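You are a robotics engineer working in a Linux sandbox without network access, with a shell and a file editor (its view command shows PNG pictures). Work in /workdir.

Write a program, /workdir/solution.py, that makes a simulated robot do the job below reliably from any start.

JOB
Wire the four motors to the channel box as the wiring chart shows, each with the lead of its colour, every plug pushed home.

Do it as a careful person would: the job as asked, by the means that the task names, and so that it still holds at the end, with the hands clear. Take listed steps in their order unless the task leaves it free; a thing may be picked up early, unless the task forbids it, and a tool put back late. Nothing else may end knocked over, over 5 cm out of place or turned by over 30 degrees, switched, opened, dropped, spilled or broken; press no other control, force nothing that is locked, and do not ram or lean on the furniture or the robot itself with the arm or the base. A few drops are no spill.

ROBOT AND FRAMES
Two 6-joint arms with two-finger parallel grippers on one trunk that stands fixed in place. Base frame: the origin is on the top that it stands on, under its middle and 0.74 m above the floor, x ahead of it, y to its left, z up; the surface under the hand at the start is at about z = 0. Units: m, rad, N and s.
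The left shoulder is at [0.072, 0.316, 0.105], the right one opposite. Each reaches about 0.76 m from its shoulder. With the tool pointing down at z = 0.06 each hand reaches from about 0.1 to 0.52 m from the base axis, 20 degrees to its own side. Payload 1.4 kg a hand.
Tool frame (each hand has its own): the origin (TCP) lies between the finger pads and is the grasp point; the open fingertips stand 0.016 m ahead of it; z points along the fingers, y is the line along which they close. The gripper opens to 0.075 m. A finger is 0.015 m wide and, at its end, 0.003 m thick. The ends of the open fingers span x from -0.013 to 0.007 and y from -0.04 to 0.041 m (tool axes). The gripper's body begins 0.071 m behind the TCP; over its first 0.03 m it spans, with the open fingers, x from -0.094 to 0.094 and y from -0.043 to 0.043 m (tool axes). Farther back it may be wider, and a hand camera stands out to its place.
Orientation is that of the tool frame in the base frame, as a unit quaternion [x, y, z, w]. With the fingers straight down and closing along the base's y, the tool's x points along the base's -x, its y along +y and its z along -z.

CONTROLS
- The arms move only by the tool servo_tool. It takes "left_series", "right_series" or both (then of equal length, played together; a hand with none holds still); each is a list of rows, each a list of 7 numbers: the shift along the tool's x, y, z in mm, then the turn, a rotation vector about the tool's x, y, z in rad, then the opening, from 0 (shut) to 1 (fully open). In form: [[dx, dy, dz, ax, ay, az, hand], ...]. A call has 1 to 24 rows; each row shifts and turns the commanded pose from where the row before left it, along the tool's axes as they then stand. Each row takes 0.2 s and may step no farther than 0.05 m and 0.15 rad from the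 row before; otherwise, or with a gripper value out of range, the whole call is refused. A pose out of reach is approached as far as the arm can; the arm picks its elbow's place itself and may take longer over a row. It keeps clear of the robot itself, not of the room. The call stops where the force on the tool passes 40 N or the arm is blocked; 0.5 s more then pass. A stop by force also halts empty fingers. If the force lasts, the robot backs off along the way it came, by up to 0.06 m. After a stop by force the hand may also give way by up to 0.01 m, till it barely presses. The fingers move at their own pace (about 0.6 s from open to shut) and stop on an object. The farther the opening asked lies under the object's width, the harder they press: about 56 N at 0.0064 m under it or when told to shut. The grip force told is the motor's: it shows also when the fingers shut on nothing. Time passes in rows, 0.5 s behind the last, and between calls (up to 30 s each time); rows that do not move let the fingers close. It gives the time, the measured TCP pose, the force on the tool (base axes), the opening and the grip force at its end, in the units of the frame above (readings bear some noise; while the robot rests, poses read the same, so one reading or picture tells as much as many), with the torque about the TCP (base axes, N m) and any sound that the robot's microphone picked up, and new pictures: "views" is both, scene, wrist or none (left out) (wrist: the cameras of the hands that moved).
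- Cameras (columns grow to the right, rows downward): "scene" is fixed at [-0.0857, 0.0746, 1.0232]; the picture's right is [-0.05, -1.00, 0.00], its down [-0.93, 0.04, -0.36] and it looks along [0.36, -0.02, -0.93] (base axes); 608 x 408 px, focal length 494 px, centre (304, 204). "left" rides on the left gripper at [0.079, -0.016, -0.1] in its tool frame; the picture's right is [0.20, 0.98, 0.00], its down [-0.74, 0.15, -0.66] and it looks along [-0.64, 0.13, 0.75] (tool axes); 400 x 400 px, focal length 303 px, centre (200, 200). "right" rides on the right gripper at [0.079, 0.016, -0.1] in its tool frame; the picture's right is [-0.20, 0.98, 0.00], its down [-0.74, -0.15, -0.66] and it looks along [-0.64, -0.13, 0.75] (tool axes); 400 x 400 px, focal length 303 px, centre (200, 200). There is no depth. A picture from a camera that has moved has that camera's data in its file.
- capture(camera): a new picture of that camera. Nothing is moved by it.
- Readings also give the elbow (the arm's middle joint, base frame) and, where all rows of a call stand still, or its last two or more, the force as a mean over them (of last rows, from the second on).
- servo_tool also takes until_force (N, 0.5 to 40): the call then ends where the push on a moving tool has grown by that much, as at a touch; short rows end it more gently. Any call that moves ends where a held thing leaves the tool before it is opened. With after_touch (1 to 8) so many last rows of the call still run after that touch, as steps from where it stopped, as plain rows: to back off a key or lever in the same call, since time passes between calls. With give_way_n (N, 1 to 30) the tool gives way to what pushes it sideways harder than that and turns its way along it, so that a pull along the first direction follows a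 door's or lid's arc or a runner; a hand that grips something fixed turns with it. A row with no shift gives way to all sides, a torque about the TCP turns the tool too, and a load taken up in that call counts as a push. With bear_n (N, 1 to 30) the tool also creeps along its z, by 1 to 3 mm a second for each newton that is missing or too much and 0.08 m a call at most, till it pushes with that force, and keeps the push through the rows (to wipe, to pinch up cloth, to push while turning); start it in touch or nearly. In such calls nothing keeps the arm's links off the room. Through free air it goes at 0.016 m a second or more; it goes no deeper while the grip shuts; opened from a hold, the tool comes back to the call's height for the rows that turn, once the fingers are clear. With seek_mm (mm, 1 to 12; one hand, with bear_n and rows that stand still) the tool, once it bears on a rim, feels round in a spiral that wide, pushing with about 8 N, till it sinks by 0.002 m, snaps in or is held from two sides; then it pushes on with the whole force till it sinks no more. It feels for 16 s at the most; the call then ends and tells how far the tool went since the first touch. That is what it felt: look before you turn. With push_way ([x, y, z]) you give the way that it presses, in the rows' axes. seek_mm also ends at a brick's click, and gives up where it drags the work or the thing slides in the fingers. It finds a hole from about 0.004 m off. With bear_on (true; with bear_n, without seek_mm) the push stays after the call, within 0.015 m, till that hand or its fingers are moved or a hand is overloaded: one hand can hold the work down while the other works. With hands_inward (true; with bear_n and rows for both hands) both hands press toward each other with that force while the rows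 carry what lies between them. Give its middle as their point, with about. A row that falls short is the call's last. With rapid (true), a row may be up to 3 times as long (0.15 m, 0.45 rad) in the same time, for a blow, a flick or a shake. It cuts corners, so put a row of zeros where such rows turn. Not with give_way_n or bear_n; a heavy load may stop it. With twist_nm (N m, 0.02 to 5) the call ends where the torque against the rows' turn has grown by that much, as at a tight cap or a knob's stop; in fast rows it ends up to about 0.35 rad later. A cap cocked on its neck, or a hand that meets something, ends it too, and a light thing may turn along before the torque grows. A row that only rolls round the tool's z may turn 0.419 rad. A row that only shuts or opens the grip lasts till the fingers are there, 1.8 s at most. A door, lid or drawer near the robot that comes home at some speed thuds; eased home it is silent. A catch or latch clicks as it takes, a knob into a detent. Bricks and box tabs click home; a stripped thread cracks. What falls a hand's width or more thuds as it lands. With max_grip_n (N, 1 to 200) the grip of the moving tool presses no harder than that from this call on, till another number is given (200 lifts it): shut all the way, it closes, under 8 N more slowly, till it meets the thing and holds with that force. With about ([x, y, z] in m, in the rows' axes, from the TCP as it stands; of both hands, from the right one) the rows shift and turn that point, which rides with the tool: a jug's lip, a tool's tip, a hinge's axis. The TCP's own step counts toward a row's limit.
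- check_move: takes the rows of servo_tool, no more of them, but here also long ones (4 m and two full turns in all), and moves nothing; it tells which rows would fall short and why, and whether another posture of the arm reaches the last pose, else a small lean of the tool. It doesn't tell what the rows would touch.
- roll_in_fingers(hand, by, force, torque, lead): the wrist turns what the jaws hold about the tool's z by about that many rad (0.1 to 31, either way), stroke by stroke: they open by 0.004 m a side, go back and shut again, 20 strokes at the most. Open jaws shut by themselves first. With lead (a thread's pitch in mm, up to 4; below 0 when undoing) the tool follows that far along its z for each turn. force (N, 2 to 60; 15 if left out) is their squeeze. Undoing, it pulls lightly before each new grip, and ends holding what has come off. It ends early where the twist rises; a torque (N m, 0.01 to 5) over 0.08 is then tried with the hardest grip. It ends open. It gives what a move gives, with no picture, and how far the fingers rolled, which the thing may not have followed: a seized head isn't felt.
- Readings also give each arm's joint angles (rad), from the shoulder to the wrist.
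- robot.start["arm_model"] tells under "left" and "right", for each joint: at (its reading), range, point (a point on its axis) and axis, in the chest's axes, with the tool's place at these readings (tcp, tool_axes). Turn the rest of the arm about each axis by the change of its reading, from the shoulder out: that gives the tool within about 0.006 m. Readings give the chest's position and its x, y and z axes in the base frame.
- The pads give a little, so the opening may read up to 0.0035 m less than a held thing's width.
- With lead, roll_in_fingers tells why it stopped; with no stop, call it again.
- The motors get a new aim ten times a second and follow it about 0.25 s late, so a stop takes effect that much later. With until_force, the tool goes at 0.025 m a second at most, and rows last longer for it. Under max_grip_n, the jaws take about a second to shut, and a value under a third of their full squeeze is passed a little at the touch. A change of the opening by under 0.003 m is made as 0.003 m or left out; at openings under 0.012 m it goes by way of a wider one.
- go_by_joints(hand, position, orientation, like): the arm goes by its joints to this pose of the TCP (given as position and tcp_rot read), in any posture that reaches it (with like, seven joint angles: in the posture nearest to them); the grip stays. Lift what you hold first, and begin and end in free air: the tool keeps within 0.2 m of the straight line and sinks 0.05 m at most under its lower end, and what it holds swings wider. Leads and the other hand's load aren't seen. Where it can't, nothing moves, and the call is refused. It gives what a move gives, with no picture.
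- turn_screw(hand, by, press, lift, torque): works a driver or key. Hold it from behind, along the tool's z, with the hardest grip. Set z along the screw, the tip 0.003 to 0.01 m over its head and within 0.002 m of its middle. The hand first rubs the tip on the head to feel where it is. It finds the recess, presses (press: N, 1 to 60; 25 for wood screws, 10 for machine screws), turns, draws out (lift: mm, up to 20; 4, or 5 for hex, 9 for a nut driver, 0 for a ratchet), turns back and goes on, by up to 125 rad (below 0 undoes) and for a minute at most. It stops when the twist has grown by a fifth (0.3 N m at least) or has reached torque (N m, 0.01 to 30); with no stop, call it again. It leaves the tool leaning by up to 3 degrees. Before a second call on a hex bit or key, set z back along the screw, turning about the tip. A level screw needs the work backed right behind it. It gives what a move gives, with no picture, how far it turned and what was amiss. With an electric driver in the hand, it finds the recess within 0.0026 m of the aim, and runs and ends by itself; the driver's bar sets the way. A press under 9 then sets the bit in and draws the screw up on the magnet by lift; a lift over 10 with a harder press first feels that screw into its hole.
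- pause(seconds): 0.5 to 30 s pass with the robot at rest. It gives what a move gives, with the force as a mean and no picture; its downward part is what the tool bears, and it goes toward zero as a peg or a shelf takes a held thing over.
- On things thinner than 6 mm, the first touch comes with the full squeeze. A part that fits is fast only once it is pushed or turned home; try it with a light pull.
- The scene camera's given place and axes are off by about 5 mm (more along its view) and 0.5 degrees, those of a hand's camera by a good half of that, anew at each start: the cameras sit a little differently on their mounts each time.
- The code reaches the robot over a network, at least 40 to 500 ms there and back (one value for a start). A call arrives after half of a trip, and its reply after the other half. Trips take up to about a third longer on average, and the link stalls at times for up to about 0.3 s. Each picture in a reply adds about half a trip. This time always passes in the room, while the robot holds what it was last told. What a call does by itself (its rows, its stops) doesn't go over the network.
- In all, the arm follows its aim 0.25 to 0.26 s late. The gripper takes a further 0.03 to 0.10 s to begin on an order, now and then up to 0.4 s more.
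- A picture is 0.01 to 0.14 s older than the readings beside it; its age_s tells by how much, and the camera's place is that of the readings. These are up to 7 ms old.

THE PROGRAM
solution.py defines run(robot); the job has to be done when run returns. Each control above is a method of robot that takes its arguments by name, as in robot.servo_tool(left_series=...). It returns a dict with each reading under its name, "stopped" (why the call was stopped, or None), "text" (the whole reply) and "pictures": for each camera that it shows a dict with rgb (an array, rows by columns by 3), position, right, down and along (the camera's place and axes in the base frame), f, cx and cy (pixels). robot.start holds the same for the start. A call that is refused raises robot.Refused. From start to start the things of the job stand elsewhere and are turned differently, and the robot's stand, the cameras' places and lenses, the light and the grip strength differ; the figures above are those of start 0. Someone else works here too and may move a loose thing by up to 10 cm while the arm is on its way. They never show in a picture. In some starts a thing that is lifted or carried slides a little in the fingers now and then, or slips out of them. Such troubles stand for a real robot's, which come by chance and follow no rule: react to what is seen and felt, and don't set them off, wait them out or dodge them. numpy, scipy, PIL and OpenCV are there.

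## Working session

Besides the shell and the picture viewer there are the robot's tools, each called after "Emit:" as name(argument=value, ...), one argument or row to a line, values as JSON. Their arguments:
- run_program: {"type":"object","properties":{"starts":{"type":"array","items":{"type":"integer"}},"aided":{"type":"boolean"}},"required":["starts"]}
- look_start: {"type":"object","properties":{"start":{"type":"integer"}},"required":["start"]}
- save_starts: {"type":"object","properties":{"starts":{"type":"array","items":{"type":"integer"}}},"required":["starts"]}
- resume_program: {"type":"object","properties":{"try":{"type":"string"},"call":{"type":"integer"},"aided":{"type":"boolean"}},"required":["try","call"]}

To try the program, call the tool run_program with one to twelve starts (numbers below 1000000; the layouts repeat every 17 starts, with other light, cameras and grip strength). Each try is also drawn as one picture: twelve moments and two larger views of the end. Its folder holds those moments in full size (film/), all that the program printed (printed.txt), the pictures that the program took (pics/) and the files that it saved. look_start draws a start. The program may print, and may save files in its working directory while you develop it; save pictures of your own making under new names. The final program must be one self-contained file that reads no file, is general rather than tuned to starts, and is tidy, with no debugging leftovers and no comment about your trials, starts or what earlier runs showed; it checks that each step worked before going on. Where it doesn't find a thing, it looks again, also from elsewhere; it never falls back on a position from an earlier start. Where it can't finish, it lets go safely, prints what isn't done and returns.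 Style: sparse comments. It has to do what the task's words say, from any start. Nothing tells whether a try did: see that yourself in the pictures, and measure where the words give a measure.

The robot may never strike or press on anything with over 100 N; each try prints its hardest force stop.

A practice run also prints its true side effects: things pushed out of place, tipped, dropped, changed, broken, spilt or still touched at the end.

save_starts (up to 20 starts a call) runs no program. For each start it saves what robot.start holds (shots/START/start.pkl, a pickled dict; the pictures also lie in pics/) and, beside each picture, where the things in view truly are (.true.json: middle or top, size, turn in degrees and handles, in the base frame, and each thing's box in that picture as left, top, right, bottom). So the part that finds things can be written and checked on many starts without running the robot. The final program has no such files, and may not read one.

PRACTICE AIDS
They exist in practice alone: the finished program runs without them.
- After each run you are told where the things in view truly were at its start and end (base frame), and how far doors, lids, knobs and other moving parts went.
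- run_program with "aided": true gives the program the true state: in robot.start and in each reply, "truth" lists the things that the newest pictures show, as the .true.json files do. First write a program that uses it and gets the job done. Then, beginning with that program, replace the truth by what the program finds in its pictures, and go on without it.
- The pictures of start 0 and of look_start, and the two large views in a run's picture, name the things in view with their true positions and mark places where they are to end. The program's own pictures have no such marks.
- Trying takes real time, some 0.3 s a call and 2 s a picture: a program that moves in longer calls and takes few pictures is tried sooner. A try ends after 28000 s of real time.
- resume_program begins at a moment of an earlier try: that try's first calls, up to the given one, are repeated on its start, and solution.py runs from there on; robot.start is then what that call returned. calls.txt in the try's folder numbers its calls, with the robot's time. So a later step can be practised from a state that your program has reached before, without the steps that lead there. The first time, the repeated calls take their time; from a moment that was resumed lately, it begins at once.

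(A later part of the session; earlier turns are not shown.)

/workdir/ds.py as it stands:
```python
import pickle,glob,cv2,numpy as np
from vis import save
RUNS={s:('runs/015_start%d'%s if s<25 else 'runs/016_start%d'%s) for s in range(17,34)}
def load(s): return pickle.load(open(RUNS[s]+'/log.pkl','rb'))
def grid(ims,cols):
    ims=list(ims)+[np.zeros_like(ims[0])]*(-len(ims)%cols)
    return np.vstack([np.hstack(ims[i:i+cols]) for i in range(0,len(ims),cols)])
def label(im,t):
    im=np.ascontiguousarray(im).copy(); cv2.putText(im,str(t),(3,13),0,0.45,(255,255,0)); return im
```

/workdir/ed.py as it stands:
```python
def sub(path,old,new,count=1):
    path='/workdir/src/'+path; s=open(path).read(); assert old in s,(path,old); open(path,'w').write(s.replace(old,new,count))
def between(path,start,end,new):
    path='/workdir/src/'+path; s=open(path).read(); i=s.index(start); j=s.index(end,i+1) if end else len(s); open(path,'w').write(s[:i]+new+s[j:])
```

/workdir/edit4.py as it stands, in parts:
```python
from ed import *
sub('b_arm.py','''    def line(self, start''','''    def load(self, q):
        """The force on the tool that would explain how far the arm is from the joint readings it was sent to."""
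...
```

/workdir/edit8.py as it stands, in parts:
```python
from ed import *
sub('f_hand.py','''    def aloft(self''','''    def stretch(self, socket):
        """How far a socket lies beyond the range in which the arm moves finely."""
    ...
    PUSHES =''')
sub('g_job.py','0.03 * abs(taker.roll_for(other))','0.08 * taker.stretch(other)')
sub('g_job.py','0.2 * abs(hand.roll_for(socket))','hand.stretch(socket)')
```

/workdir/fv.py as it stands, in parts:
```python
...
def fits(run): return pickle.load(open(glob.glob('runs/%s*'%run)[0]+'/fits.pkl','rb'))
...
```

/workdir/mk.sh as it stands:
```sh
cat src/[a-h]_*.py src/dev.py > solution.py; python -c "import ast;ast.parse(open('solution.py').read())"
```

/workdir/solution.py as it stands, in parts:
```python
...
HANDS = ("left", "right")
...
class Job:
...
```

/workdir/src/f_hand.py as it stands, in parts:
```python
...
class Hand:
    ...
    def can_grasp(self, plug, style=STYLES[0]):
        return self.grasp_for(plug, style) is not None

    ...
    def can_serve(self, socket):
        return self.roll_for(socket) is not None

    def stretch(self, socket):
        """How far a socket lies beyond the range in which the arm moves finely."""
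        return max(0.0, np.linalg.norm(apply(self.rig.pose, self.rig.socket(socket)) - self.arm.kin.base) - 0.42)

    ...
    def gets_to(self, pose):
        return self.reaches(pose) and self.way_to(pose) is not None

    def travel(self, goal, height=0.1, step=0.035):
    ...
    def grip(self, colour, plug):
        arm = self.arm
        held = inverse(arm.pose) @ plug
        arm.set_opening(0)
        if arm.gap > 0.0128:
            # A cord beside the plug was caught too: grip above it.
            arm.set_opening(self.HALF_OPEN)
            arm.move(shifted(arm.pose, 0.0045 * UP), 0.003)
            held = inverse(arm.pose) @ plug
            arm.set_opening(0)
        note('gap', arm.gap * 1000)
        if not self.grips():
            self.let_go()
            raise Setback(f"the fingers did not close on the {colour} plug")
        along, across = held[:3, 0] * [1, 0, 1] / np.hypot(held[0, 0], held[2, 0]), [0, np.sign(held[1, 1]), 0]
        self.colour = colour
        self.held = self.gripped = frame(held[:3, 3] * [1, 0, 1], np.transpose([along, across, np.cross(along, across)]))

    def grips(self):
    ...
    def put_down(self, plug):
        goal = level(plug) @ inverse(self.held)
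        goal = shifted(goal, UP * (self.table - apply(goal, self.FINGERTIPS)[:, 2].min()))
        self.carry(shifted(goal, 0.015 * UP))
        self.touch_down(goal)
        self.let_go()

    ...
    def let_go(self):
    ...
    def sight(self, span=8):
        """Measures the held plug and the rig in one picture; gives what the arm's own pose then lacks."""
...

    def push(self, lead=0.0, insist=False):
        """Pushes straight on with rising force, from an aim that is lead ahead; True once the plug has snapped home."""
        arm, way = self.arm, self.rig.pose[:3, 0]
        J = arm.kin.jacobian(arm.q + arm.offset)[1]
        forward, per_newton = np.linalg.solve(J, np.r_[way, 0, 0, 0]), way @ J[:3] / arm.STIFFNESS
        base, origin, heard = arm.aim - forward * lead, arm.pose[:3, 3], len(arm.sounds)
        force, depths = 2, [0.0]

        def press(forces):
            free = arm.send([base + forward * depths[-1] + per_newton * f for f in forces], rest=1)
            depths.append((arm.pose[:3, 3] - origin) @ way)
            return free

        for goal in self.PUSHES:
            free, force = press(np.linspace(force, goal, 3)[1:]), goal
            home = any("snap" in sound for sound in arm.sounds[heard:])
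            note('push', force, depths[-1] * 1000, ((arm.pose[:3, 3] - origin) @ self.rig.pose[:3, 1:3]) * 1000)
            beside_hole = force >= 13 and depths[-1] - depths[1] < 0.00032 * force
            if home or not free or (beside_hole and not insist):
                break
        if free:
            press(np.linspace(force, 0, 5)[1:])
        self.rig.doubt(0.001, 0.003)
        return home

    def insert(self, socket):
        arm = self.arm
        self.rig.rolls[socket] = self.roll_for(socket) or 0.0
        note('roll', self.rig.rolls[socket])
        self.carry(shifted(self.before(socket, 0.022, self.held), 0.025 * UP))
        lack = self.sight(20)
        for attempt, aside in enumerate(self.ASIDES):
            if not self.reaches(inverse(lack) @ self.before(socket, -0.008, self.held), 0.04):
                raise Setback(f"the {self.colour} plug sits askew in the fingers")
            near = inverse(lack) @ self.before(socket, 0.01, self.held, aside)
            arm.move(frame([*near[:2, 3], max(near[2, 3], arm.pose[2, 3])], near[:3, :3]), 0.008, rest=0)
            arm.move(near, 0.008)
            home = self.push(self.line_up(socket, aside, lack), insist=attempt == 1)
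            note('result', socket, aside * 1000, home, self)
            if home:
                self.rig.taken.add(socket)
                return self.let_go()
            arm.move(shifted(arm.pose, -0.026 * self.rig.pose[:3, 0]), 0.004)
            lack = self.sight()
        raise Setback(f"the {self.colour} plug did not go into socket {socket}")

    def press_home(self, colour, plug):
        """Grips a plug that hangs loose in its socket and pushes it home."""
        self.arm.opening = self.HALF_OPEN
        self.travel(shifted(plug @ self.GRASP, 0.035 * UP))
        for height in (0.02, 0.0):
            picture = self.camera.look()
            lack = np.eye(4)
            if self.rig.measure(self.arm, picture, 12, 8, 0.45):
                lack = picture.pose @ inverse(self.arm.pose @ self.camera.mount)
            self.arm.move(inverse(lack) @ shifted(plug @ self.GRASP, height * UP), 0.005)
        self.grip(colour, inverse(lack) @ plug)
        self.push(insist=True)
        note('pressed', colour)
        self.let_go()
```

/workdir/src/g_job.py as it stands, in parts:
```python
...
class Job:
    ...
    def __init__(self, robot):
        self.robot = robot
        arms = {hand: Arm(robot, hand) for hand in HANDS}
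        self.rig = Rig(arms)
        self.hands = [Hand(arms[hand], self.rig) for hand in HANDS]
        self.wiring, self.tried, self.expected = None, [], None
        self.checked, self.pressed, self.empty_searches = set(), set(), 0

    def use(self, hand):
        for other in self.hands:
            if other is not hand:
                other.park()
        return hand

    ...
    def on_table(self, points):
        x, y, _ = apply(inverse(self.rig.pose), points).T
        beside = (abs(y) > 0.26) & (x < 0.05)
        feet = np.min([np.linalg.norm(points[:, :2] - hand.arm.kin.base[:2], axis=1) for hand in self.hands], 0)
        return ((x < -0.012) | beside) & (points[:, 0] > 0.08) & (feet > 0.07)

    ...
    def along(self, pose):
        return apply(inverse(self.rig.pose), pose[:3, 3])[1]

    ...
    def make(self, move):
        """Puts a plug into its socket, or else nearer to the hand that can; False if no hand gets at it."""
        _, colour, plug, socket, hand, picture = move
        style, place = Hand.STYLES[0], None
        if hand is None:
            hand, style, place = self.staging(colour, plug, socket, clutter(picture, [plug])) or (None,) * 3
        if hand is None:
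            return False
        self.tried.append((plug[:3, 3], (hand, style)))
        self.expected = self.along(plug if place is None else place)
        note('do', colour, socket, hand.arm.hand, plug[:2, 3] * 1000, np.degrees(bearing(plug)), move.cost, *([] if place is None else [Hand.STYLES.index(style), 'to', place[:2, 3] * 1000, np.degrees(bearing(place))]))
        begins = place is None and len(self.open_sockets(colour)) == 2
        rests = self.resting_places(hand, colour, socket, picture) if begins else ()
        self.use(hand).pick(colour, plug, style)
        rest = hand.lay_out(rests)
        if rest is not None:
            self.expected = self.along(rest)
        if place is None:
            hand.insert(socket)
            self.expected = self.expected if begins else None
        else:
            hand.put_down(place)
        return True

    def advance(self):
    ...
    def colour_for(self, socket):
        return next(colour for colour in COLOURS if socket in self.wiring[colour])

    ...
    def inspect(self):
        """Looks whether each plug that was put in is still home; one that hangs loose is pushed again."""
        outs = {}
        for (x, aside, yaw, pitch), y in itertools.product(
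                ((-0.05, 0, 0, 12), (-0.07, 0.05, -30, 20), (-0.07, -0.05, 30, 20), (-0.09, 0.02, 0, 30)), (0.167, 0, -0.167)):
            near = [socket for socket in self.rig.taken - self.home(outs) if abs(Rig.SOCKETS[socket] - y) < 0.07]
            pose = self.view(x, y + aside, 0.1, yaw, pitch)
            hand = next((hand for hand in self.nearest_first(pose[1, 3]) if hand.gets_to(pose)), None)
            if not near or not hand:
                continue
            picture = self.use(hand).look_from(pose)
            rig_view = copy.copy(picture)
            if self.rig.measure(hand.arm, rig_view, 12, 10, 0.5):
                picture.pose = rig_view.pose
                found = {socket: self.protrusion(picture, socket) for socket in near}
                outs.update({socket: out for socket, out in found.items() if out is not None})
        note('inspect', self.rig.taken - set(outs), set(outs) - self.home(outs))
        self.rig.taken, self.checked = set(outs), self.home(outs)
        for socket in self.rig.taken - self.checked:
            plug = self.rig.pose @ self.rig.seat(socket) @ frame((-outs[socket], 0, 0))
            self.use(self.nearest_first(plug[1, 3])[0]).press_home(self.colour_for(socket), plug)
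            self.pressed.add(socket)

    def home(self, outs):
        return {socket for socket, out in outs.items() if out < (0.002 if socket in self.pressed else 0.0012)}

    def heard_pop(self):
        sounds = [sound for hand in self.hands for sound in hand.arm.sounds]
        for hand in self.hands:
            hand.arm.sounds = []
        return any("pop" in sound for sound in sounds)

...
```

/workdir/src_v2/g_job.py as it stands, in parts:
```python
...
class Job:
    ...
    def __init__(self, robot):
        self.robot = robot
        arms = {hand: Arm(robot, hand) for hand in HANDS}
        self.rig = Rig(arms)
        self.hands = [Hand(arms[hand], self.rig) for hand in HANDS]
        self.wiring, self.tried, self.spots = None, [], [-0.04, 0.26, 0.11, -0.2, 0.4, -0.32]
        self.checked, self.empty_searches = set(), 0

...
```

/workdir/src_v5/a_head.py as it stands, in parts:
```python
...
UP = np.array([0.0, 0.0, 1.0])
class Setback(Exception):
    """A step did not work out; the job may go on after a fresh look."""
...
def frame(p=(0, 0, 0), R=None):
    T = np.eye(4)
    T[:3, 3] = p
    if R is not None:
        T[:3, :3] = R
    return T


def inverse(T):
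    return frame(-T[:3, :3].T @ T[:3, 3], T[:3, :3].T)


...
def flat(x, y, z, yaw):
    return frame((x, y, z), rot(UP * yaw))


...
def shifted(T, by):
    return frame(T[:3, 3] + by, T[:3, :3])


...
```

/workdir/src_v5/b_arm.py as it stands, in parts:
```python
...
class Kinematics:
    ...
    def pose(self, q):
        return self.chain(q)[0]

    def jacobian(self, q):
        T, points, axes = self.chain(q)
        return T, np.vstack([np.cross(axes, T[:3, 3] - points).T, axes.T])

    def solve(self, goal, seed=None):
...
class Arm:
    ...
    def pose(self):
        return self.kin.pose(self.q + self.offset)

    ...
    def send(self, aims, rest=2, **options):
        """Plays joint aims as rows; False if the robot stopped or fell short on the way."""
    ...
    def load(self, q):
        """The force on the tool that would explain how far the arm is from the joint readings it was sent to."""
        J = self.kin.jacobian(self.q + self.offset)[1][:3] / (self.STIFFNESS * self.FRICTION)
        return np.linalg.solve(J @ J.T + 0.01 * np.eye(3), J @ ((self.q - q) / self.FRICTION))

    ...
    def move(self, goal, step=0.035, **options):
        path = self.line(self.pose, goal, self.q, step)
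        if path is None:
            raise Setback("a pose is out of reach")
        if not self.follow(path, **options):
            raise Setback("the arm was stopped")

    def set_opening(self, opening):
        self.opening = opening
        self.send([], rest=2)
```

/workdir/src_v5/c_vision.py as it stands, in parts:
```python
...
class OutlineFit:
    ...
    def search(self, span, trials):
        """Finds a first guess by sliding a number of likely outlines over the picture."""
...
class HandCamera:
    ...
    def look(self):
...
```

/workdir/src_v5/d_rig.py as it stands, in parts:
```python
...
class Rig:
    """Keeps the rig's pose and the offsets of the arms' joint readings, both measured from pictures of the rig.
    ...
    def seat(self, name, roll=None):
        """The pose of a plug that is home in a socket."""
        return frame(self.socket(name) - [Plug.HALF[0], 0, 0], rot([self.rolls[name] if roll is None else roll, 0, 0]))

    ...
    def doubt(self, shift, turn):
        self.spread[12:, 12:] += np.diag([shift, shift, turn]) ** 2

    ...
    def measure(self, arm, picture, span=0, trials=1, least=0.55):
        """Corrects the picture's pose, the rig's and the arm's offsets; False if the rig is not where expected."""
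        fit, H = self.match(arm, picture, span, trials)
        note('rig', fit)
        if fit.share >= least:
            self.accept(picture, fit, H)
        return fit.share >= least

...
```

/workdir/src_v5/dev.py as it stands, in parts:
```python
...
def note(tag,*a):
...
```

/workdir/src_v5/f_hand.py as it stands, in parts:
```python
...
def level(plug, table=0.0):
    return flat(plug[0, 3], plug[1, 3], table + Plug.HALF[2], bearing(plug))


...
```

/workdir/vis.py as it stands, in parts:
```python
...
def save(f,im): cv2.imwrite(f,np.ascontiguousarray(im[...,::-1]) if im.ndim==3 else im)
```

```bash
cd /workdir && grep -E " (do|SETBACK|gap|sweep|seat|inspect|pressed|HEARD|result) " runs/034_start61/out.txt | cut -c1-150 | tail -75
```

```text
94 149 result WINCH [0.000 0.000] False held [-1.6 0.0 -0.3] [-0.0 -1.1 0.1]
111 176 HEARD snap
113 179 result WINCH [0.000 0.000] True err red right [-0.458 0.246 -0.302] [-0.264 0.468 0.501] seated [-0.288 0.040 -0.217] held [-1.8 0.0 -0.4] [-0
117 188 do red 2 left [264.0 101.3] 44.59 0.1203
145 233 gap 15.5
147 236 SETBACK the fingers did not close on the red plug
166 297 do green 3 left [321.5 400.8] 84.95 0.8614
188 333 gap 10.9
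250 408 HEARD snap
252 411 result 3 [0.000 0.000] True err green left [0.8 -0.3 -0.1] [0.0 0.9 -0.5] seated [0.328 -0.044 0.169] held [0.9 -0.1 -0.1] [0.1 -1.6 -0.0]
273 478 do blue 1 left [222.0 456.3] 95.68 1.162
287 504 gap 10.9
344 571 HEARD snap
346 573 result 1 [0.000 0.000] True err blue left [-0.344 -0.246 0.284] [-0.314 0.285 -0.417] seated [-0.343 -0.052 0.367] held [0.275 -0.105 -0.076] 
367 638 do black RIGHT right [206.5 36.7] 136.3 1.227
397 690 gap 10.9
410 705 HEARD thud
464 773 HEARD snap
466 776 result RIGHT [0.000 0.000] True err black right [0.4 0.8 -0.4] [-0.3 0.8 0.4] seated [0.8 0.7 -0.2] held [2.7 0.1 0.2] [-0.043 0.366 0.101]
470 784 do red 2 right [194.0 111.4] 59.92 0.3508
481 804 gap 10.9
510 842 HEARD snap
512 845 result 2 [0.000 0.000] True err red right [-0.9 0.7 0.4] [-0.2 0.9 0.5] seated [-1.2 0.5 0.8] held [-0.8 0.1 -0.2] [-0.0 1.2 -0.1]
516 854 do black 4 right [154.1 110.7] 162.2 0.3334
533 882 gap 10.9
575 934 HEARD snap
577 936 result 4 [0.000 0.000] True err black right [-1.6 0.3 -0.5] [-0.8 1.6 0.9] seated [-1.2 0.1 -0.0] held [-1.9 -0.1 0.0] [0.098 0.276 0.156]
593 974 do green FAN left [323.3 393.8] 61.46 1.56
605 994 gap 10.9
633 1030 HEARD snap
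635 1032 result FAN [0.000 0.000] True err green left [-0.494 0.046 0.361] [0.120 0.157 0.065] seated [-0.7 0.1 0.6] held [1.9 -0.1 -0.4] [0.1 -1.2 0.
639 1041 do blue LEFT left [262.5 489.3] 80.26 0.1243
649 1056 gap 10.9
683 1102 HEARD snap
685 1104 result LEFT [0.000 0.000] True err blue left [2.2 0.5 -0.7] [0.301 0.576 -0.014] seated [1.5 0.6 -0.2] held [-1.5 -0.1 -0.6] [-0.0 -1.7 0.2]
689 1111 seat #225 share 0.99 seen 116 bloom -0.06 x [0.5 0.2 0.1] [ 0.4 -0.6 -0.1] FAN [0.472 0.241 0.130] 0.9914 0.9914
689 1111 seat #226 share 1.00 seen 116 bloom 0.35 x [ 0.9 -0.1  0. ] [ 0.3 -0.6 -0.1] LEFT [0.9 -0.1 0.0] 1 1
691 1114 seat #228 share 1.00 seen 113 bloom -0.35 x [0.5 0.4 0. ] [-1.1  1.1 -0.8] 3 [0.465 0.392 0.047] 1 0.9911
691 1114 seat #229 share 0.99 seen 102 bloom 0.04 x [-0.1  0.5  0.2] [-1.8  1.1  0.5] 1 [-0.128 0.482 0.239] 0.9902 0.9903
691 1114 seat #230 share 0.87 seen 108 bloom 0.30 x [-2.5 -0.5 -0.1] [-9.5  2.1 -0.9] 4 [-2.5 -0.5 -0.1] 0.8704 0.8716
691 1114 seat #231 share 0.98 seen 113 bloom -0.07 x [ 0.2  0.3 -0. ] [1.4 0.6 0.5] 2 [0.159 0.343 -0.027] 0.9823 0.9825
693 1118 seat #233 share 1.00 seen 121 bloom -0.24 x [-0.3 -0.3  0.1] [-0.9 -0.7 -1.3] WINCH [-0.334 -0.297 0.086] 1 0.9918
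693 1118 seat #234 share 0.84 seen 121 bloom 0.19 x [-0.2  0.2  0.1] [ 0.2 -2.5 -1.1] RIGHT [-0.211 0.203 0.057] 0.843 0.843
695 1122 seat #236 share 0.89 seen 54 bloom 0.35 x [ 1.2 -0.5  0.5] [ 5.9  2.3 -0. ] 4 [-3.8 -0.5 0.5] 0.7234 0.8889
697 1126 seat #238 share 0.69 seen 117 bloom 0.20 x [-2.4  0.4 -0. ] [ 2.5 -0.9 -0.5] 4 [-2.4 0.4 -0.0] 0.6923 0.7034
699 1130 seat #240 share 0.67 seen 107 bloom 0.40 x [-2.2 -0.1 -0.2] [-4.1 -1.2  3.1] 4 [-2.2 -0.1 -0.2] 0.6729 0.6792
699 1130 inspect set() {'4'}
705 1140 gap 10.9
717 1155 pressed black
721 1162 seat #244 share 0.99 seen 113 bloom -0.05 x [0.8 0.  0.1] [ 0.4 -0.1 -0.2] FAN [0.8 0.0 0.1] 0.9912 0.9826
721 1162 seat #245 share 0.94 seen 116 bloom 0.22 x [ 1.  -0.4  0.1] [-5.3 -0.4 -0.6] LEFT [1.0 -0.4 0.1] 0.9397 0.9256
723 1166 seat #247 share 1.00 seen 114 bloom -0.26 x [0.9 0.3 0.1] [-1.5  1.  -0.6] 3 [0.9 0.3 0.1] 1 1
723 1166 seat #248 share 0.98 seen 105 bloom -0.03 x [0.1 0.3 0.2] [-1.6  0.6  0.5] 1 [0.071 0.298 0.192] 0.981 0.981
723 1166 seat #249 share 0.80 seen 118 bloom 0.34 x [-2.2 -0.8  0. ] [-12.8   1.8  -0.5] 4 [-2.2 -0.8 0.0] 0.7966 0.8083
723 1166 seat #250 share 0.99 seen 115 bloom 0.15 x [0.2 0.3 0. ] [ 2.4 -2.3  0.9] 2 [0.231 0.261 0.004] 0.9913 0.9917
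725 1170 seat #252 share 0.87 seen 111 bloom 0.31 x [-0.1  0.7  0.2] [14.2 -0.5  1.7] RIGHT [-0.1 0.7 0.2] 0.8739 0.8584
725 1170 seat #253 share 0.98 seen 104 bloom -0.22 x [-0.4 -0.4  0.1] [-4.   0.1 -2.4] WINCH [-0.378 -0.394 0.077] 0.9808 0.9811
727 1173 seat #255 share 0.93 seen 41 bloom 0.13 x [ 2.  -0.3  0.5] [-5.5  1.4  1.7] 4 [-3.0 -0.3 0.5] 0.7436 0.9268
729 1178 seat #257 share 0.68 seen 115 bloom 0.05 x [-2.4  0.1 -0.1] [ 3.1 -0.   0.6] 4 [-2.4 0.1 -0.1] 0.6783 0.6754
731 1181 seat #259 share 0.71 seen 107 bloom 0.35 x [-2.  -0.2 -0.1] [ 1.3 -0.   2.4] 4 [-2.0 -0.2 -0.1] 0.7103 0.7196
731 1181 inspect set() {'4'}
737 1191 gap 10.9
749 1207 pressed black
753 1214 seat #263 share 0.99 seen 113 bloom -0.17 x [0.7 0.2 0.1] [1.3 1.2 0.6] FAN [0.7 0.2 0.1] 0.9912 0.9912
753 1214 seat #264 share 0.97 seen 119 bloom 0.41 x [ 0.8 -0.   0.1] [ 0.6 -1.3  0.2] LEFT [0.8 -0.0 0.1] 0.9664 0.9583
755 1217 seat #266 share 0.99 seen 112 bloom -0.31 x [0.8 0.4 0.1] [-1.2  1.4 -0.6] 3 [0.8 0.4 0.1] 0.9911 0.9825
755 1217 seat #267 share 0.99 seen 105 bloom 0.02 x [0.2 0.3 0.2] [-3.4 -0.   0.1] 1 [0.247 0.319 0.209] 0.9905 0.9906
755 1217 seat #268 share 0.85 seen 118 bloom 0.35 x [-2.2 -0.4 -0.1] [-11.5   1.4  -1.2] 4 [-2.2 -0.4 -0.1] 0.8475 0.8362
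755 1217 seat #269 share 1.00 seen 117 bloom 0.06 x [ 0.4  0.3 -0. ] [ 1.9 -1.3  0.7] 2 [0.363 0.298 -0.023] 1 1
757 1221 seat #271 share 0.99 seen 119 bloom -0.13 x [-0.2 -0.2  0. ] [-1.2 -1.5 -1.1] WINCH [-0.172 -0.184 0.035] 0.9916 0.9752
757 1221 seat #272 share 0.93 seen 112 bloom 0.17 x [ 0.  0. -0.] [ 3.  -0.5 -0.6] RIGHT [0.002 0.049 -0.034] 0.9286 0.9196
759 1224 seat #274 share 0.92 seen 49 bloom 0.30 x [ 0.7 -0.5  0.6] [4.5 2.  0.5] 4 [-4.3 -0.5 0.6] 0.5854 0.9184
761 1229 seat #276 share 0.70 seen 121 bloom 0.10 x [-2.3  0.3 -0. ] [ 2.1  0.2 -0.6] 4 [-2.3 0.3 -0.0] 0.7025 0.7083
763 1232 seat #278 share 0.69 seen 107 bloom 0.39 x [-2.   0.  -0.3] [-0.1 -0.7  2.6] 4 [-2.0 0.0 -0.3] 0.6916 0.6916
763 1232 inspect set() set()
```

```bash
cd /workdir && python - <<'E'
import cv2,numpy as np,glob
from fv import *
F=fits('034_start61'); ims=[]
for c in (516,520,552,556,577,691,697,699):
    f=min(F,key=lambda f:abs(f['call']-c)); im=f['data']['rgb'][::-1,::-1]; im=(255*(im/np.percentile(im,99)).clip(0,1)**.7).astype(np.uint8)
    ims.append(label(np.ascontiguousarray(im),str(f['call'])))
save('v/a.png',grid(ims,4))
E
```

```text
(no output)
```

View /workdir/v/a.png

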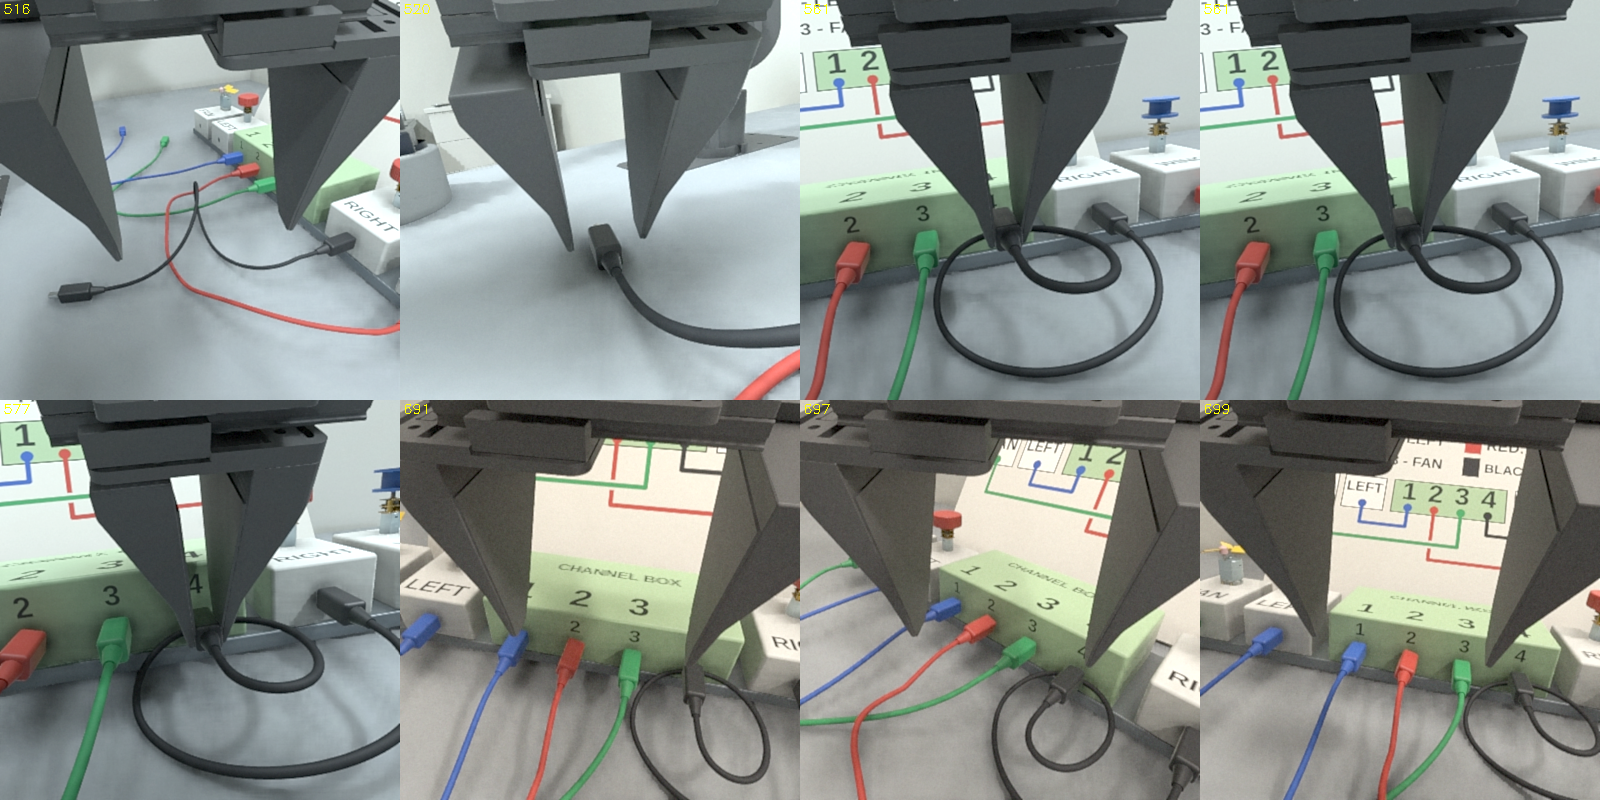

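```bash
cd /workdir && cat >> t31.py <<'E'
print()
for ok in (True,False):
    S=[a for a in A if a['ok']==ok and len(a['P'])>=4]
    print(ok,len(S),'lateral at 13',np.percentile([np.hypot(*a['P'][3,2:4]) for a in S],[2,10,50,90,98,100]),'depth-e0',np.percentile([a['P'][3,1]-a['e'][0] for a in S],[0,2,10,50,90,98,100]))
print('steps before snap',[ (f,np.round(max([np.diff(a['P'][:-1,1])[k-1] for a in A if a['ok'] and len(a['P'])>k+1]),1)) for k,f in enumerate((4,7,10,13,15,17,18,19)) if k])
O=collections.defaultdict(list)
for d in sorted(glob.glob('runs/03[0-9]*')+glob.glob('runs/02[4-9]*')):
    for l in open(d+'/out.txt'):
        w=l.split()
        if len(w)>3 and w[2]=='seat':
            m=re.search(r'\] (\w+) \[\s*(-?[\d.]+)',l); O[d[5:8]+d[14:],m[1]].append((-float(m[2]),float(w[5])))
print(len(O),np.percentile([v[0][0] for v in O.values()],[0,2,10,50,90,98,100]))
for k,v in O.items():
    if v[0][0]>0.8 or len(v)>3: print(k,v[:8])
E
python t31.py | sed -n '/^$/,$p' | cut -c1-200
```

```text
True 293 lateral at 13 [0.5 0.9 1.7 3.3 4.7 5.4] depth-e0 [ 2.6  4.6  6.5  7.9 10.  11.4 13.3]
False 55 lateral at 13 [0.3 0.5 1.9 4.3 5.1 5.4] depth-e0 [-1.6 -0.9  1.5  4.3 10.3 11.7 13.1]
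steps before snap [(7, np.float64(3.5)), (10, np.float64(3.5)), (13, np.float64(5.1)), (15, np.float64(3.2)), (17, np.float64(2.2)), (18, np.float64(0.9)), (19, np.float64(0.8))]Traceback (most recent call last):
  File "/workdir/t31.py", line 27, in <module>
    for l in open(d+'/out.txt'):
             ~~~~^^^^^^^^^^^^^^
FileNotFoundError: [Errno 2] No such file or directory: 'runs/025_start5/out.txt'
```

```bash
cd /workdir && sed -i "s#glob.glob('runs/02\[4-9\]\*')#glob.glob('runs/02[4689]*')#" t31.py && python t31.py | sed -n '/^$/,$p' | cut -c1-200 | tail -n +5; grep -h " inspect " runs/0[23]*/out.txt | cut -d' ' -f3- | sort | uniq -c
```

```text
      3 inspect set() []
     32 inspect set() set()
      3 inspect set() {'4'}
      1 inspect {'2'} set()
      1 inspect {'4'} {'3'}
      1 inspect {'4'} {'WINCH'}
      3 inspect {'RIGHT'} set()Traceback (most recent call last):
  File "/workdir/t31.py", line 27, in <module>
    for l in open(d+'/out.txt'):
             ~~~~^^^^^^^^^^^^^^
FileNotFoundError: [Errno 2] No such file or directory: 'runs/026_start15/out.txt'
```

```bash
cd /workdir && sed -i "s#glob.glob('runs/02\[4689\]\*')#glob.glob('runs/02[489]*')#" t31.py && python t31.py | sed -n '/^$/,$p' | cut -c1-200 | tail -n +5; grep -E " inspect .*\{" runs/0[23]*/out.txt
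```

```text
279 [-1.5 -1.1 -0.8 -0.2  0.3  1.9  2.8]
('02438', '4') [(2.2, 0.74), (3.1, 0.65), (2.9, 0.74), (2.5, 0.63), (-0.41, 0.77)]
('02844', '4') [(-0.271, 0.91), (1.4, 0.05), (-0.423, 0.07), (3.2, 0.11), (5.4, 0.17)]
('02844', '2') [(0.9, 0.03), (1.9, 0.04), (-0.0, 0.0), (2.3, 0.08), (-0.053, 0.8)]
('02844', 'WINCH') [(0.7, 0.84), (1.3, 0.86), (1.9, 0.81), (1.7, 0.87), (1.5, 0.81)]
('02844', '1') [(1.6, 0.85), (-0.1, 0.98)]
('02845', '2') [(1.2, 0.85)]
('02845', 'RIGHT') [(2.3, 0.1), (2.7, 0.2), (0.5, 0.35), (4.7, 0.2)]
('02938', '4') [(1.0, 0.89), (1.0, 0.98)]
('02938', 'RIGHT') [(2.3, 0.1), (1.6, 0.17), (2.8, 0.15), (6.5, 0.18), (0.021, 0.81)]
('03045', '4') [(-0.419, 0.6), (2.2, 0.1), (-0.363, 0.32), (2.5, 0.12), (4.6, 0.3)]
('03045', 'RIGHT') [(2.8, 0.11), (3.1, 0.15), (1.0, 0.24), (4.8, 0.15), (-0.304, 0.85)]
('03045', '3') [(2.8, 1.0), (3.3, 0.96), (3.5, 0.99), (2.9, 0.98)]
('03056', '4') [(1.0, 0.92)]
('03461', '4') [(2.5, 0.87), (3.8, 0.89), (2.4, 0.69), (2.2, 0.67), (2.2, 0.8), (3.0, 0.93), (2.4, 0.68), (2.0, 0.71)]
runs/024_start38/out.txt:449 797 inspect set() {'4'}
runs/028_start44/out.txt:229 430 inspect {'2'} set()
runs/028_start44/out.txt:457 844 inspect {'4'} {'WINCH'}
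runs/028_start45/out.txt:520 1177 inspect {'RIGHT'} set()
runs/029_start38/out.txt:306 566 inspect {'RIGHT'} set()
runs/030_start45/out.txt:201 389 inspect {'RIGHT'} set()
runs/030_start45/out.txt:655 1418 inspect {'4'} {'3'}
runs/034_start61/out.txt:699 1130 inspect set() {'4'}
runs/034_start61/out.txt:731 1181 inspect set() {'4'}
```

```bash
cd /workdir && cat > edit9.py <<'E'
from ed import *
between('b_arm.py','    def set_opening(',None,'''    def set_opening(self, opening):
        self.opening = opening
        self.send([])

    def shut(self):
        """Closes gently, so that the thing can settle between the fingers, and then firmly."""
        self.opening = 0.0
        for force in (20, 200):
            self.send([], max_grip_n=force)
''')
sub('f_hand.py','arm.set_opening(0)\n','arm.shut()\n',9)
between('f_hand.py','    def push(self','    def insert(','''    def push(self, lead=0.0, insist=False, sense=1):
        """Pushes straight on with rising force, from an aim that is lead ahead, or pulls; True once the catch is heard."""
        arm, way = self.arm, sense * self.rig.pose[:3, 0]
        J = arm.kin.jacobian(arm.q + arm.offset)[1]
        forward, per_newton = np.linalg.solve(J, np.r_[way, 0, 0, 0]), way @ J[:3] / arm.STIFFNESS
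        base, origin, heard = arm.aim - forward * lead, arm.pose[:3, 3], len(arm.sounds)
        force, depths = 2, [0.0]

        def press(forces):
            free = arm.send([base + forward * depths[-1] + per_newton * f for f in forces], rest=1)
            depths.append((arm.pose[:3, 3] - origin) @ way)
            return free

        def caught():
            return any(("snap" if sense > 0 else "pop") in sound for sound in arm.sounds[heard:])

        for goal in self.PUSHES:
            free, force = press(np.linspace(force, goal, 3)[1:]), goal
            note('push', force, depths[-1] * 1000, ((arm.pose[:3, 3] - origin) @ self.rig.pose[:3, 1:3]) * 1000)
            beside_hole = force >= 13 and depths[-1] - depths[1] < 0.00032 * force
            rig_slides = force >= 17 and depths[-1] - depths[-2] > 0.0028
            if caught() or not free or rig_slides or (beside_hole and not insist):
                break
        if free:
            press(np.linspace(force, 0, 5)[1:])
        self.rig.doubt(0.001 + 0.003 * (rig_slides and not caught()), 0.003 + 0.01 * (rig_slides and not caught()))
        return caught()

''')
sub('f_hand.py','''        self.rig.doubt(0.001 + 0.003 * (rig_slides and not caught()), 0.003 + 0.01 * (rig_slides and not caught()))
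''','''        self.rig.doubt(*((0.004, 0.015) if rig_slides and not caught() else (0.001, 0.003)))
''')
sub('f_hand.py','''    def insert(self, socket):
        arm''','''    def back_off(self):
        self.arm.move(shifted(self.arm.pose, -0.026 * self.rig.pose[:3, 0]), 0.004)

    def insert(self, socket):
        """Puts the held plug home and lets go; False, with the plug still held, if it does not go in."""
        arm''')
sub('f_hand.py','''                return self.let_go()
            arm.move(shifted(arm.pose, -0.026 * self.rig.pose[:3, 0]), 0.004)
            lack = self.sight()
        raise Setback(f"the {self.colour} plug did not go into socket {socket}")
''','''                self.let_go()
                return True
            self.back_off()
            lack = self.sight()
        return False
''')
between('f_hand.py','    def press_home(',None,'''    def press_home(self, colour, socket, out):
        """Pushes home a plug that stands out of its socket; False if something is in its way and it was drawn out instead."""
        plug = self.rig.pose @ self.rig.seat(socket) @ frame((-out, 0, 0))
        self.arm.opening = self.HALF_OPEN
        self.travel(shifted(plug @ self.GRASP, 0.035 * UP))
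        for height in (0.02, 0.0):
            picture = self.camera.look()
            lack = np.eye(4)
            if self.rig.measure(self.arm, picture, 12, 8, 0.45):
                lack = picture.pose @ inverse(self.arm.pose @ self.camera.mount)
            self.arm.move(inverse(lack) @ shifted(plug @ self.GRASP, height * UP), 0.005)
        self.grip(colour, inverse(lack) @ plug)
        note('pressed', colour)
        if self.push(insist=True) or not self.push(insist=True, sense=-1):
            self.let_go()
            return True
        self.rig.taken.remove(socket)
        self.back_off()
        return False
''')
sub('g_job.py','''        if place is None:
            hand.insert(socket)
            self.expected = self.expected if begins else None
        else:
            hand.put_down(place)
        return True
''','''        if place is not None:
            hand.put_down(place)
        elif not hand.insert(socket):
            self.lay_straight(hand, socket)
        elif not begins:
            self.expected = None
        return True

    def lay_straight(self, hand, socket):
        """Lays down a plug that would not go home, as far from its other end as can be, so that its cord sheds any coil."""
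        other = next(name for name in self.wiring[hand.colour] if name != socket)
        start, side = Rig.SOCKETS[other], np.sign(Rig.SOCKETS[socket] - Rig.SOCKETS[other])
        for radius, angle, turn in itertools.product(np.arange(0.34, 0.2, -0.02), (2.2, 2.5, 1.95, 2.8, 3.1), (0, -0.3, -0.6)):
            place = self.rig.pose @ flat(radius * np.cos(angle), start + side * radius * np.sin(angle), 0, side * (angle + turn))
            if (other in self.rig.taken and self.on_table(place[None, :3, 3])[0] and hand.can_grasp(place)
                    and hand.gets_to(level(place, 0.02) @ inverse(hand.held))):
                note('straight', radius, angle, turn)
                hand.put_down(place)
                self.expected = self.along(place)
                break
        raise Setback(f"the {hand.colour} plug did not go home in socket {socket}")
''')
between('g_job.py','        for socket in self.rig.taken - self.checked:','    def heard_pop','''        for socket in self.rig.taken - self.checked:
            hand = self.use(min(self.hands, key=lambda hand: (not hand.can_serve(socket), hand.stretch(socket))))
            if not hand.press_home(self.colour_for(socket), socket, outs[socket]):
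                self.lay_straight(hand, socket)

    def home(self, outs):
        return {socket for socket, out in outs.items() if out < 0.0013}

''')
sub('g_job.py','self.checked, self.pressed, self.empty_searches = set(), set(), 0','self.checked, self.empty_searches = set(), 0')
E
python edit9.py; sh mk.sh; grep -n "set_opening\|shut()" src/*.py; sed -n 685,690p runs/034_start61/calls.txt | cut -c1-150; python -c "
import pickle;S=pickle.load(open('shots/10/start.pkl','rb'));print(S.keys())"
```

```text
src/b_arm.py:165:    def set_opening(self, opening):
src/f_hand.py:221:                arm.set_opening(0.8)
src/f_hand.py:244:        arm.shut()
src/f_hand.py:247:            arm.set_opening(self.HALF_OPEN)
src/f_hand.py:250:            arm.shut()
src/f_hand.py:310:            arm.shut()
src/f_hand.py:321:        arm.set_opening(self.HALF_OPEN)
685 1104.3 s servo_tool
686 1106.0 s servo_tool
687 1108.0 s servo_tool
688 1110.1 s servo_tool
689 1111.0 s servo_tool
690 1113.5 s servo_tool
dict_keys(['stopped', 'text', 'clock', 'left_position', 'left_tcp_rot', 'left_force', 'left_wrist_torque', 'left_finger_gap', 'left_grasp_force', 'left_joint angles', 'left_elbow', 'right_position', 'right_tcp_rot', 'right_force', 'right_wrist_torque', 'right_finger_gap', 'right_grasp_force', 'right_joint angles', 'right_elbow', 'chest position', 'chest axes', 'head pan, tilt', 'pictures', 'arm_model'])
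```

Emit:
save_starts(
  starts=[61],
)

```text
shots/61: start.pkl, pics/000_scene.true.json, pics/000_right.true.json, pics/000_left.true.json
```

```bash
cd /workdir && cat > res.py <<'E'
import sys,pickle,os,numpy as np
S=pickle.load(open('shots/%s/start.pkl'%sys.argv[1],'rb')); taken=sys.argv[2].split(',') if sys.argv[2]!='all' else 'FAN LEFT 1 2 3 4 RIGHT WINCH'.split()
os.system('sh mk.sh')
def plain(x): return {k:plain(v) for k,v in x.items()} if isinstance(x,dict) else np.array(x).tolist()
open('solution.py','a').write('''
_r2=run
def run(robot):
    pics={h:robot.capture(camera=h)['pictures'][h] for h in HANDS}
    class R:
        Refused=robot.Refused; start=dict(robot.pause(seconds=0.5),pictures=pics,arm_model=%r); start['chest position']=%r
        def __getattr__(s,k): return getattr(robot,k)
    _ji=Job.__init__
    def ji(self,r): _ji(self,r); self.rig.taken=set(%r)
    Job.__init__=ji
    _r2(R())
'''%(plain(S['arm_model']),plain(S['chest position']),taken))
E
python res.py 61 all
```

```text
(no output)
```

Emit:
resume_program(
  try="034_start61",
  call=687,
  aided=true,
)

```text
start 61: the program ran to its end; ended at 1200 s after 45 calls; force stops 0; side effects: none; picture: runs/036_start61/film.png
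truly, at the start (base frame, m): blue lead middle [0.225, 0.346, 0.01]; blue plug middle [0.197, 0.452, 0.006], turned 27.0 degrees; blue plug middle [0.236, 0.457, 0.006], turned 15.0 degrees; red lead middle [0.273, 0.012, 0.01]; red plug middle [0.259, 0.12, 0.006], turned 19.0 degrees; red plug middle [0.299, 0.12, 0.006], turned 9.0 degrees; green lead middle [0.308, 0.296, 0.01]; green plug middle [0.296, 0.405, 0.006], turned 18.0 degrees; green plug middle [0.336, 0.403, 0.006], turned 5.0 degrees; black lead middle [0.269, -0.068, 0.01]; black plug middle [0.238, 0.038, 0.006], turned 29.0 degrees; black plug middle [0.278, 0.043, 0.006], turned 0.0 degrees; motor test rig middle [0.439, 0.174, 0.045], turned -91.0 degrees; teal club t-shirt middle [0.319, -0.381, 0.032], its own corners (two of the hem, then the upper outer ends) [[0.315, -0.302, 0.001], [0.323, -0.374, 0.001], [0.221, -0.43, 0.001], [0.396, -0.326, 0.001]], the middle of its top edge [0.297, -0.465, 0.005], 20% lying open; wiring chart middle [0.608, 0.184, 0.133], turned -87.0 degrees
truly, at the end (base frame, m): blue lead middle [0.278, 0.272, 0.016]; blue plug middle [0.386, 0.305, 0.028], turned -91.0 degrees; blue plug middle [0.385, 0.235, 0.028], turned -61.0 degrees; red lead middle [0.294, 0.096, 0.017]; red plug middle [0.385, 0.195, 0.028], turned -90.0 degrees; red plug middle [0.381, -0.03, 0.028], turned -49.0 degrees; green lead middle [0.293, 0.269, 0.016]; green plug middle [0.387, 0.38, 0.028], turned 57.0 degrees; green plug middle [0.384, 0.155, 0.028], turned -18.0 degrees; black lead middle [0.35, 0.101, 0.019]; black plug middle [0.383, 0.045, 0.028], turned -91.0 degrees; black plug middle [0.38, 0.115, 0.028], turned 24.0 degrees; teal club t-shirt middle [0.319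, -0.381, 0.032], its own corners (two of the hem, then the upper outer ends) [[0.315, -0.302, 0.001], [0.323, -0.374, 0.001], [0.221, -0.43, 0.001], [0.396, -0.326, 0.001]], the middle of its top edge [0.297, -0.465, 0.005], 20% lying open; motor test rig middle [0.44, 0.174, 0.045], turned -91.0 degrees; wiring chart middle [0.608, 0.184, 0.133], turned -87.0 degrees
All eight plugs are home.
```

```bash
cd /workdir; cut -c1-150 runs/036_start61/out.txt | grep -v " rig " | head -40; ls runs | tail -3
```

```text
19 1145 wiring {'red': ['2', 'WINCH'], 'black': ['4', 'RIGHT'], 'green': ['FAN', '3'], 'blue': ['LEFT', '1']} [0.402 0.173 0.085]
29 1169 seat #8 share 0.98 seen 118 bloom -0.09 x [1.  0.5 0.2] [ 0.3  0.3 -0.3] FAN [1.0 0.5 0.2] 0.9831 0.9831
29 1169 seat #9 share 0.98 seen 122 bloom 0.20 x [ 0.8 -0.   0.1] [-1.9 -1.5 -1.1] LEFT [0.8 -0.0 0.1] 0.9754 0.9836
31 1173 seat #11 share 0.71 seen 140 bloom -0.32 x [-2.5  1.7 -0.5] [-13.3  -4.2  -0.9] 4 [-2.5 1.7 -0.5] 0.7071 0.7071
31 1173 seat #12 share 0.98 seen 122 bloom -0.39 x [-1.8  5.2  1.3] [10.6 -1.8 -0.2] 2 [-1.8 5.2 1.3] 0.9836 0.9839
31 1173 seat #13 share 0.42 seen 122 bloom -0.17 x [-1.1  3.   1.4] [ 7.7  4.3 -7. ] 1 [-1.1 3.0 1.4] 0.418 0.2705
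31 1173 seat #14 share 0.98 seen 126 bloom -0.48 x [-0.1  4.5  0. ] [ 2.6 -2.8 -0.6] 3 [-0.1 4.5 0.0] 0.9841 0.96
34 1180 seat #16 share 0.98 seen 113 bloom 0.05 x [-0.4  0.  -0. ] [ 1.3  1.  -1. ] WINCH [-0.387 0.004 -0.012] 0.9823 0.9912
34 1180 seat #17 share 0.96 seen 114 bloom 0.28 x [-0.2  0.3 -0. ] [ 1.1 -1.6 -0.3] RIGHT [-0.246 0.285 -0.010] 0.9561 0.9487
37 1188 seat #19 share 0.68 seen 47 bloom -0.10 x [0.4 0.  0. ] [4.3 3.6 3.1] 4 [0.385 0.022 0.019] 0.6809 0.549
37 1188 seat #20 share 0.99 seen 101 bloom -0.54 x [-2.4 -1.9  1. ] [15.8 -0.7 -0. ] 2 [-2.4 -1.9 1.0] 0.9901 0.9901
37 1188 seat #21 share 0.96 seen 108 bloom -0.10 x [-1.1 -1.2  0.3] [-3.5 -2.4 -1.4] 1 [-1.1 -1.2 0.3] 0.963 0.9722
39 1192 seat #23 share 0.99 seen 96 bloom -0.29 x [-1.8  1.   1.1] [11.9 -1.3 -1.2] 2 [-1.8 1.0 1.1] 0.9896 0.9899
41 1196 seat #25 share 0.92 seen 91 bloom -0.34 x [-0.5 -0.8 -0.1] [ 6.9 -0.7 -1.9] 2 [-0.5 -0.8 -0.1] 0.9231 0.914
41 1196 inspect set() set()
034_start66
034_start67
036_start61
```

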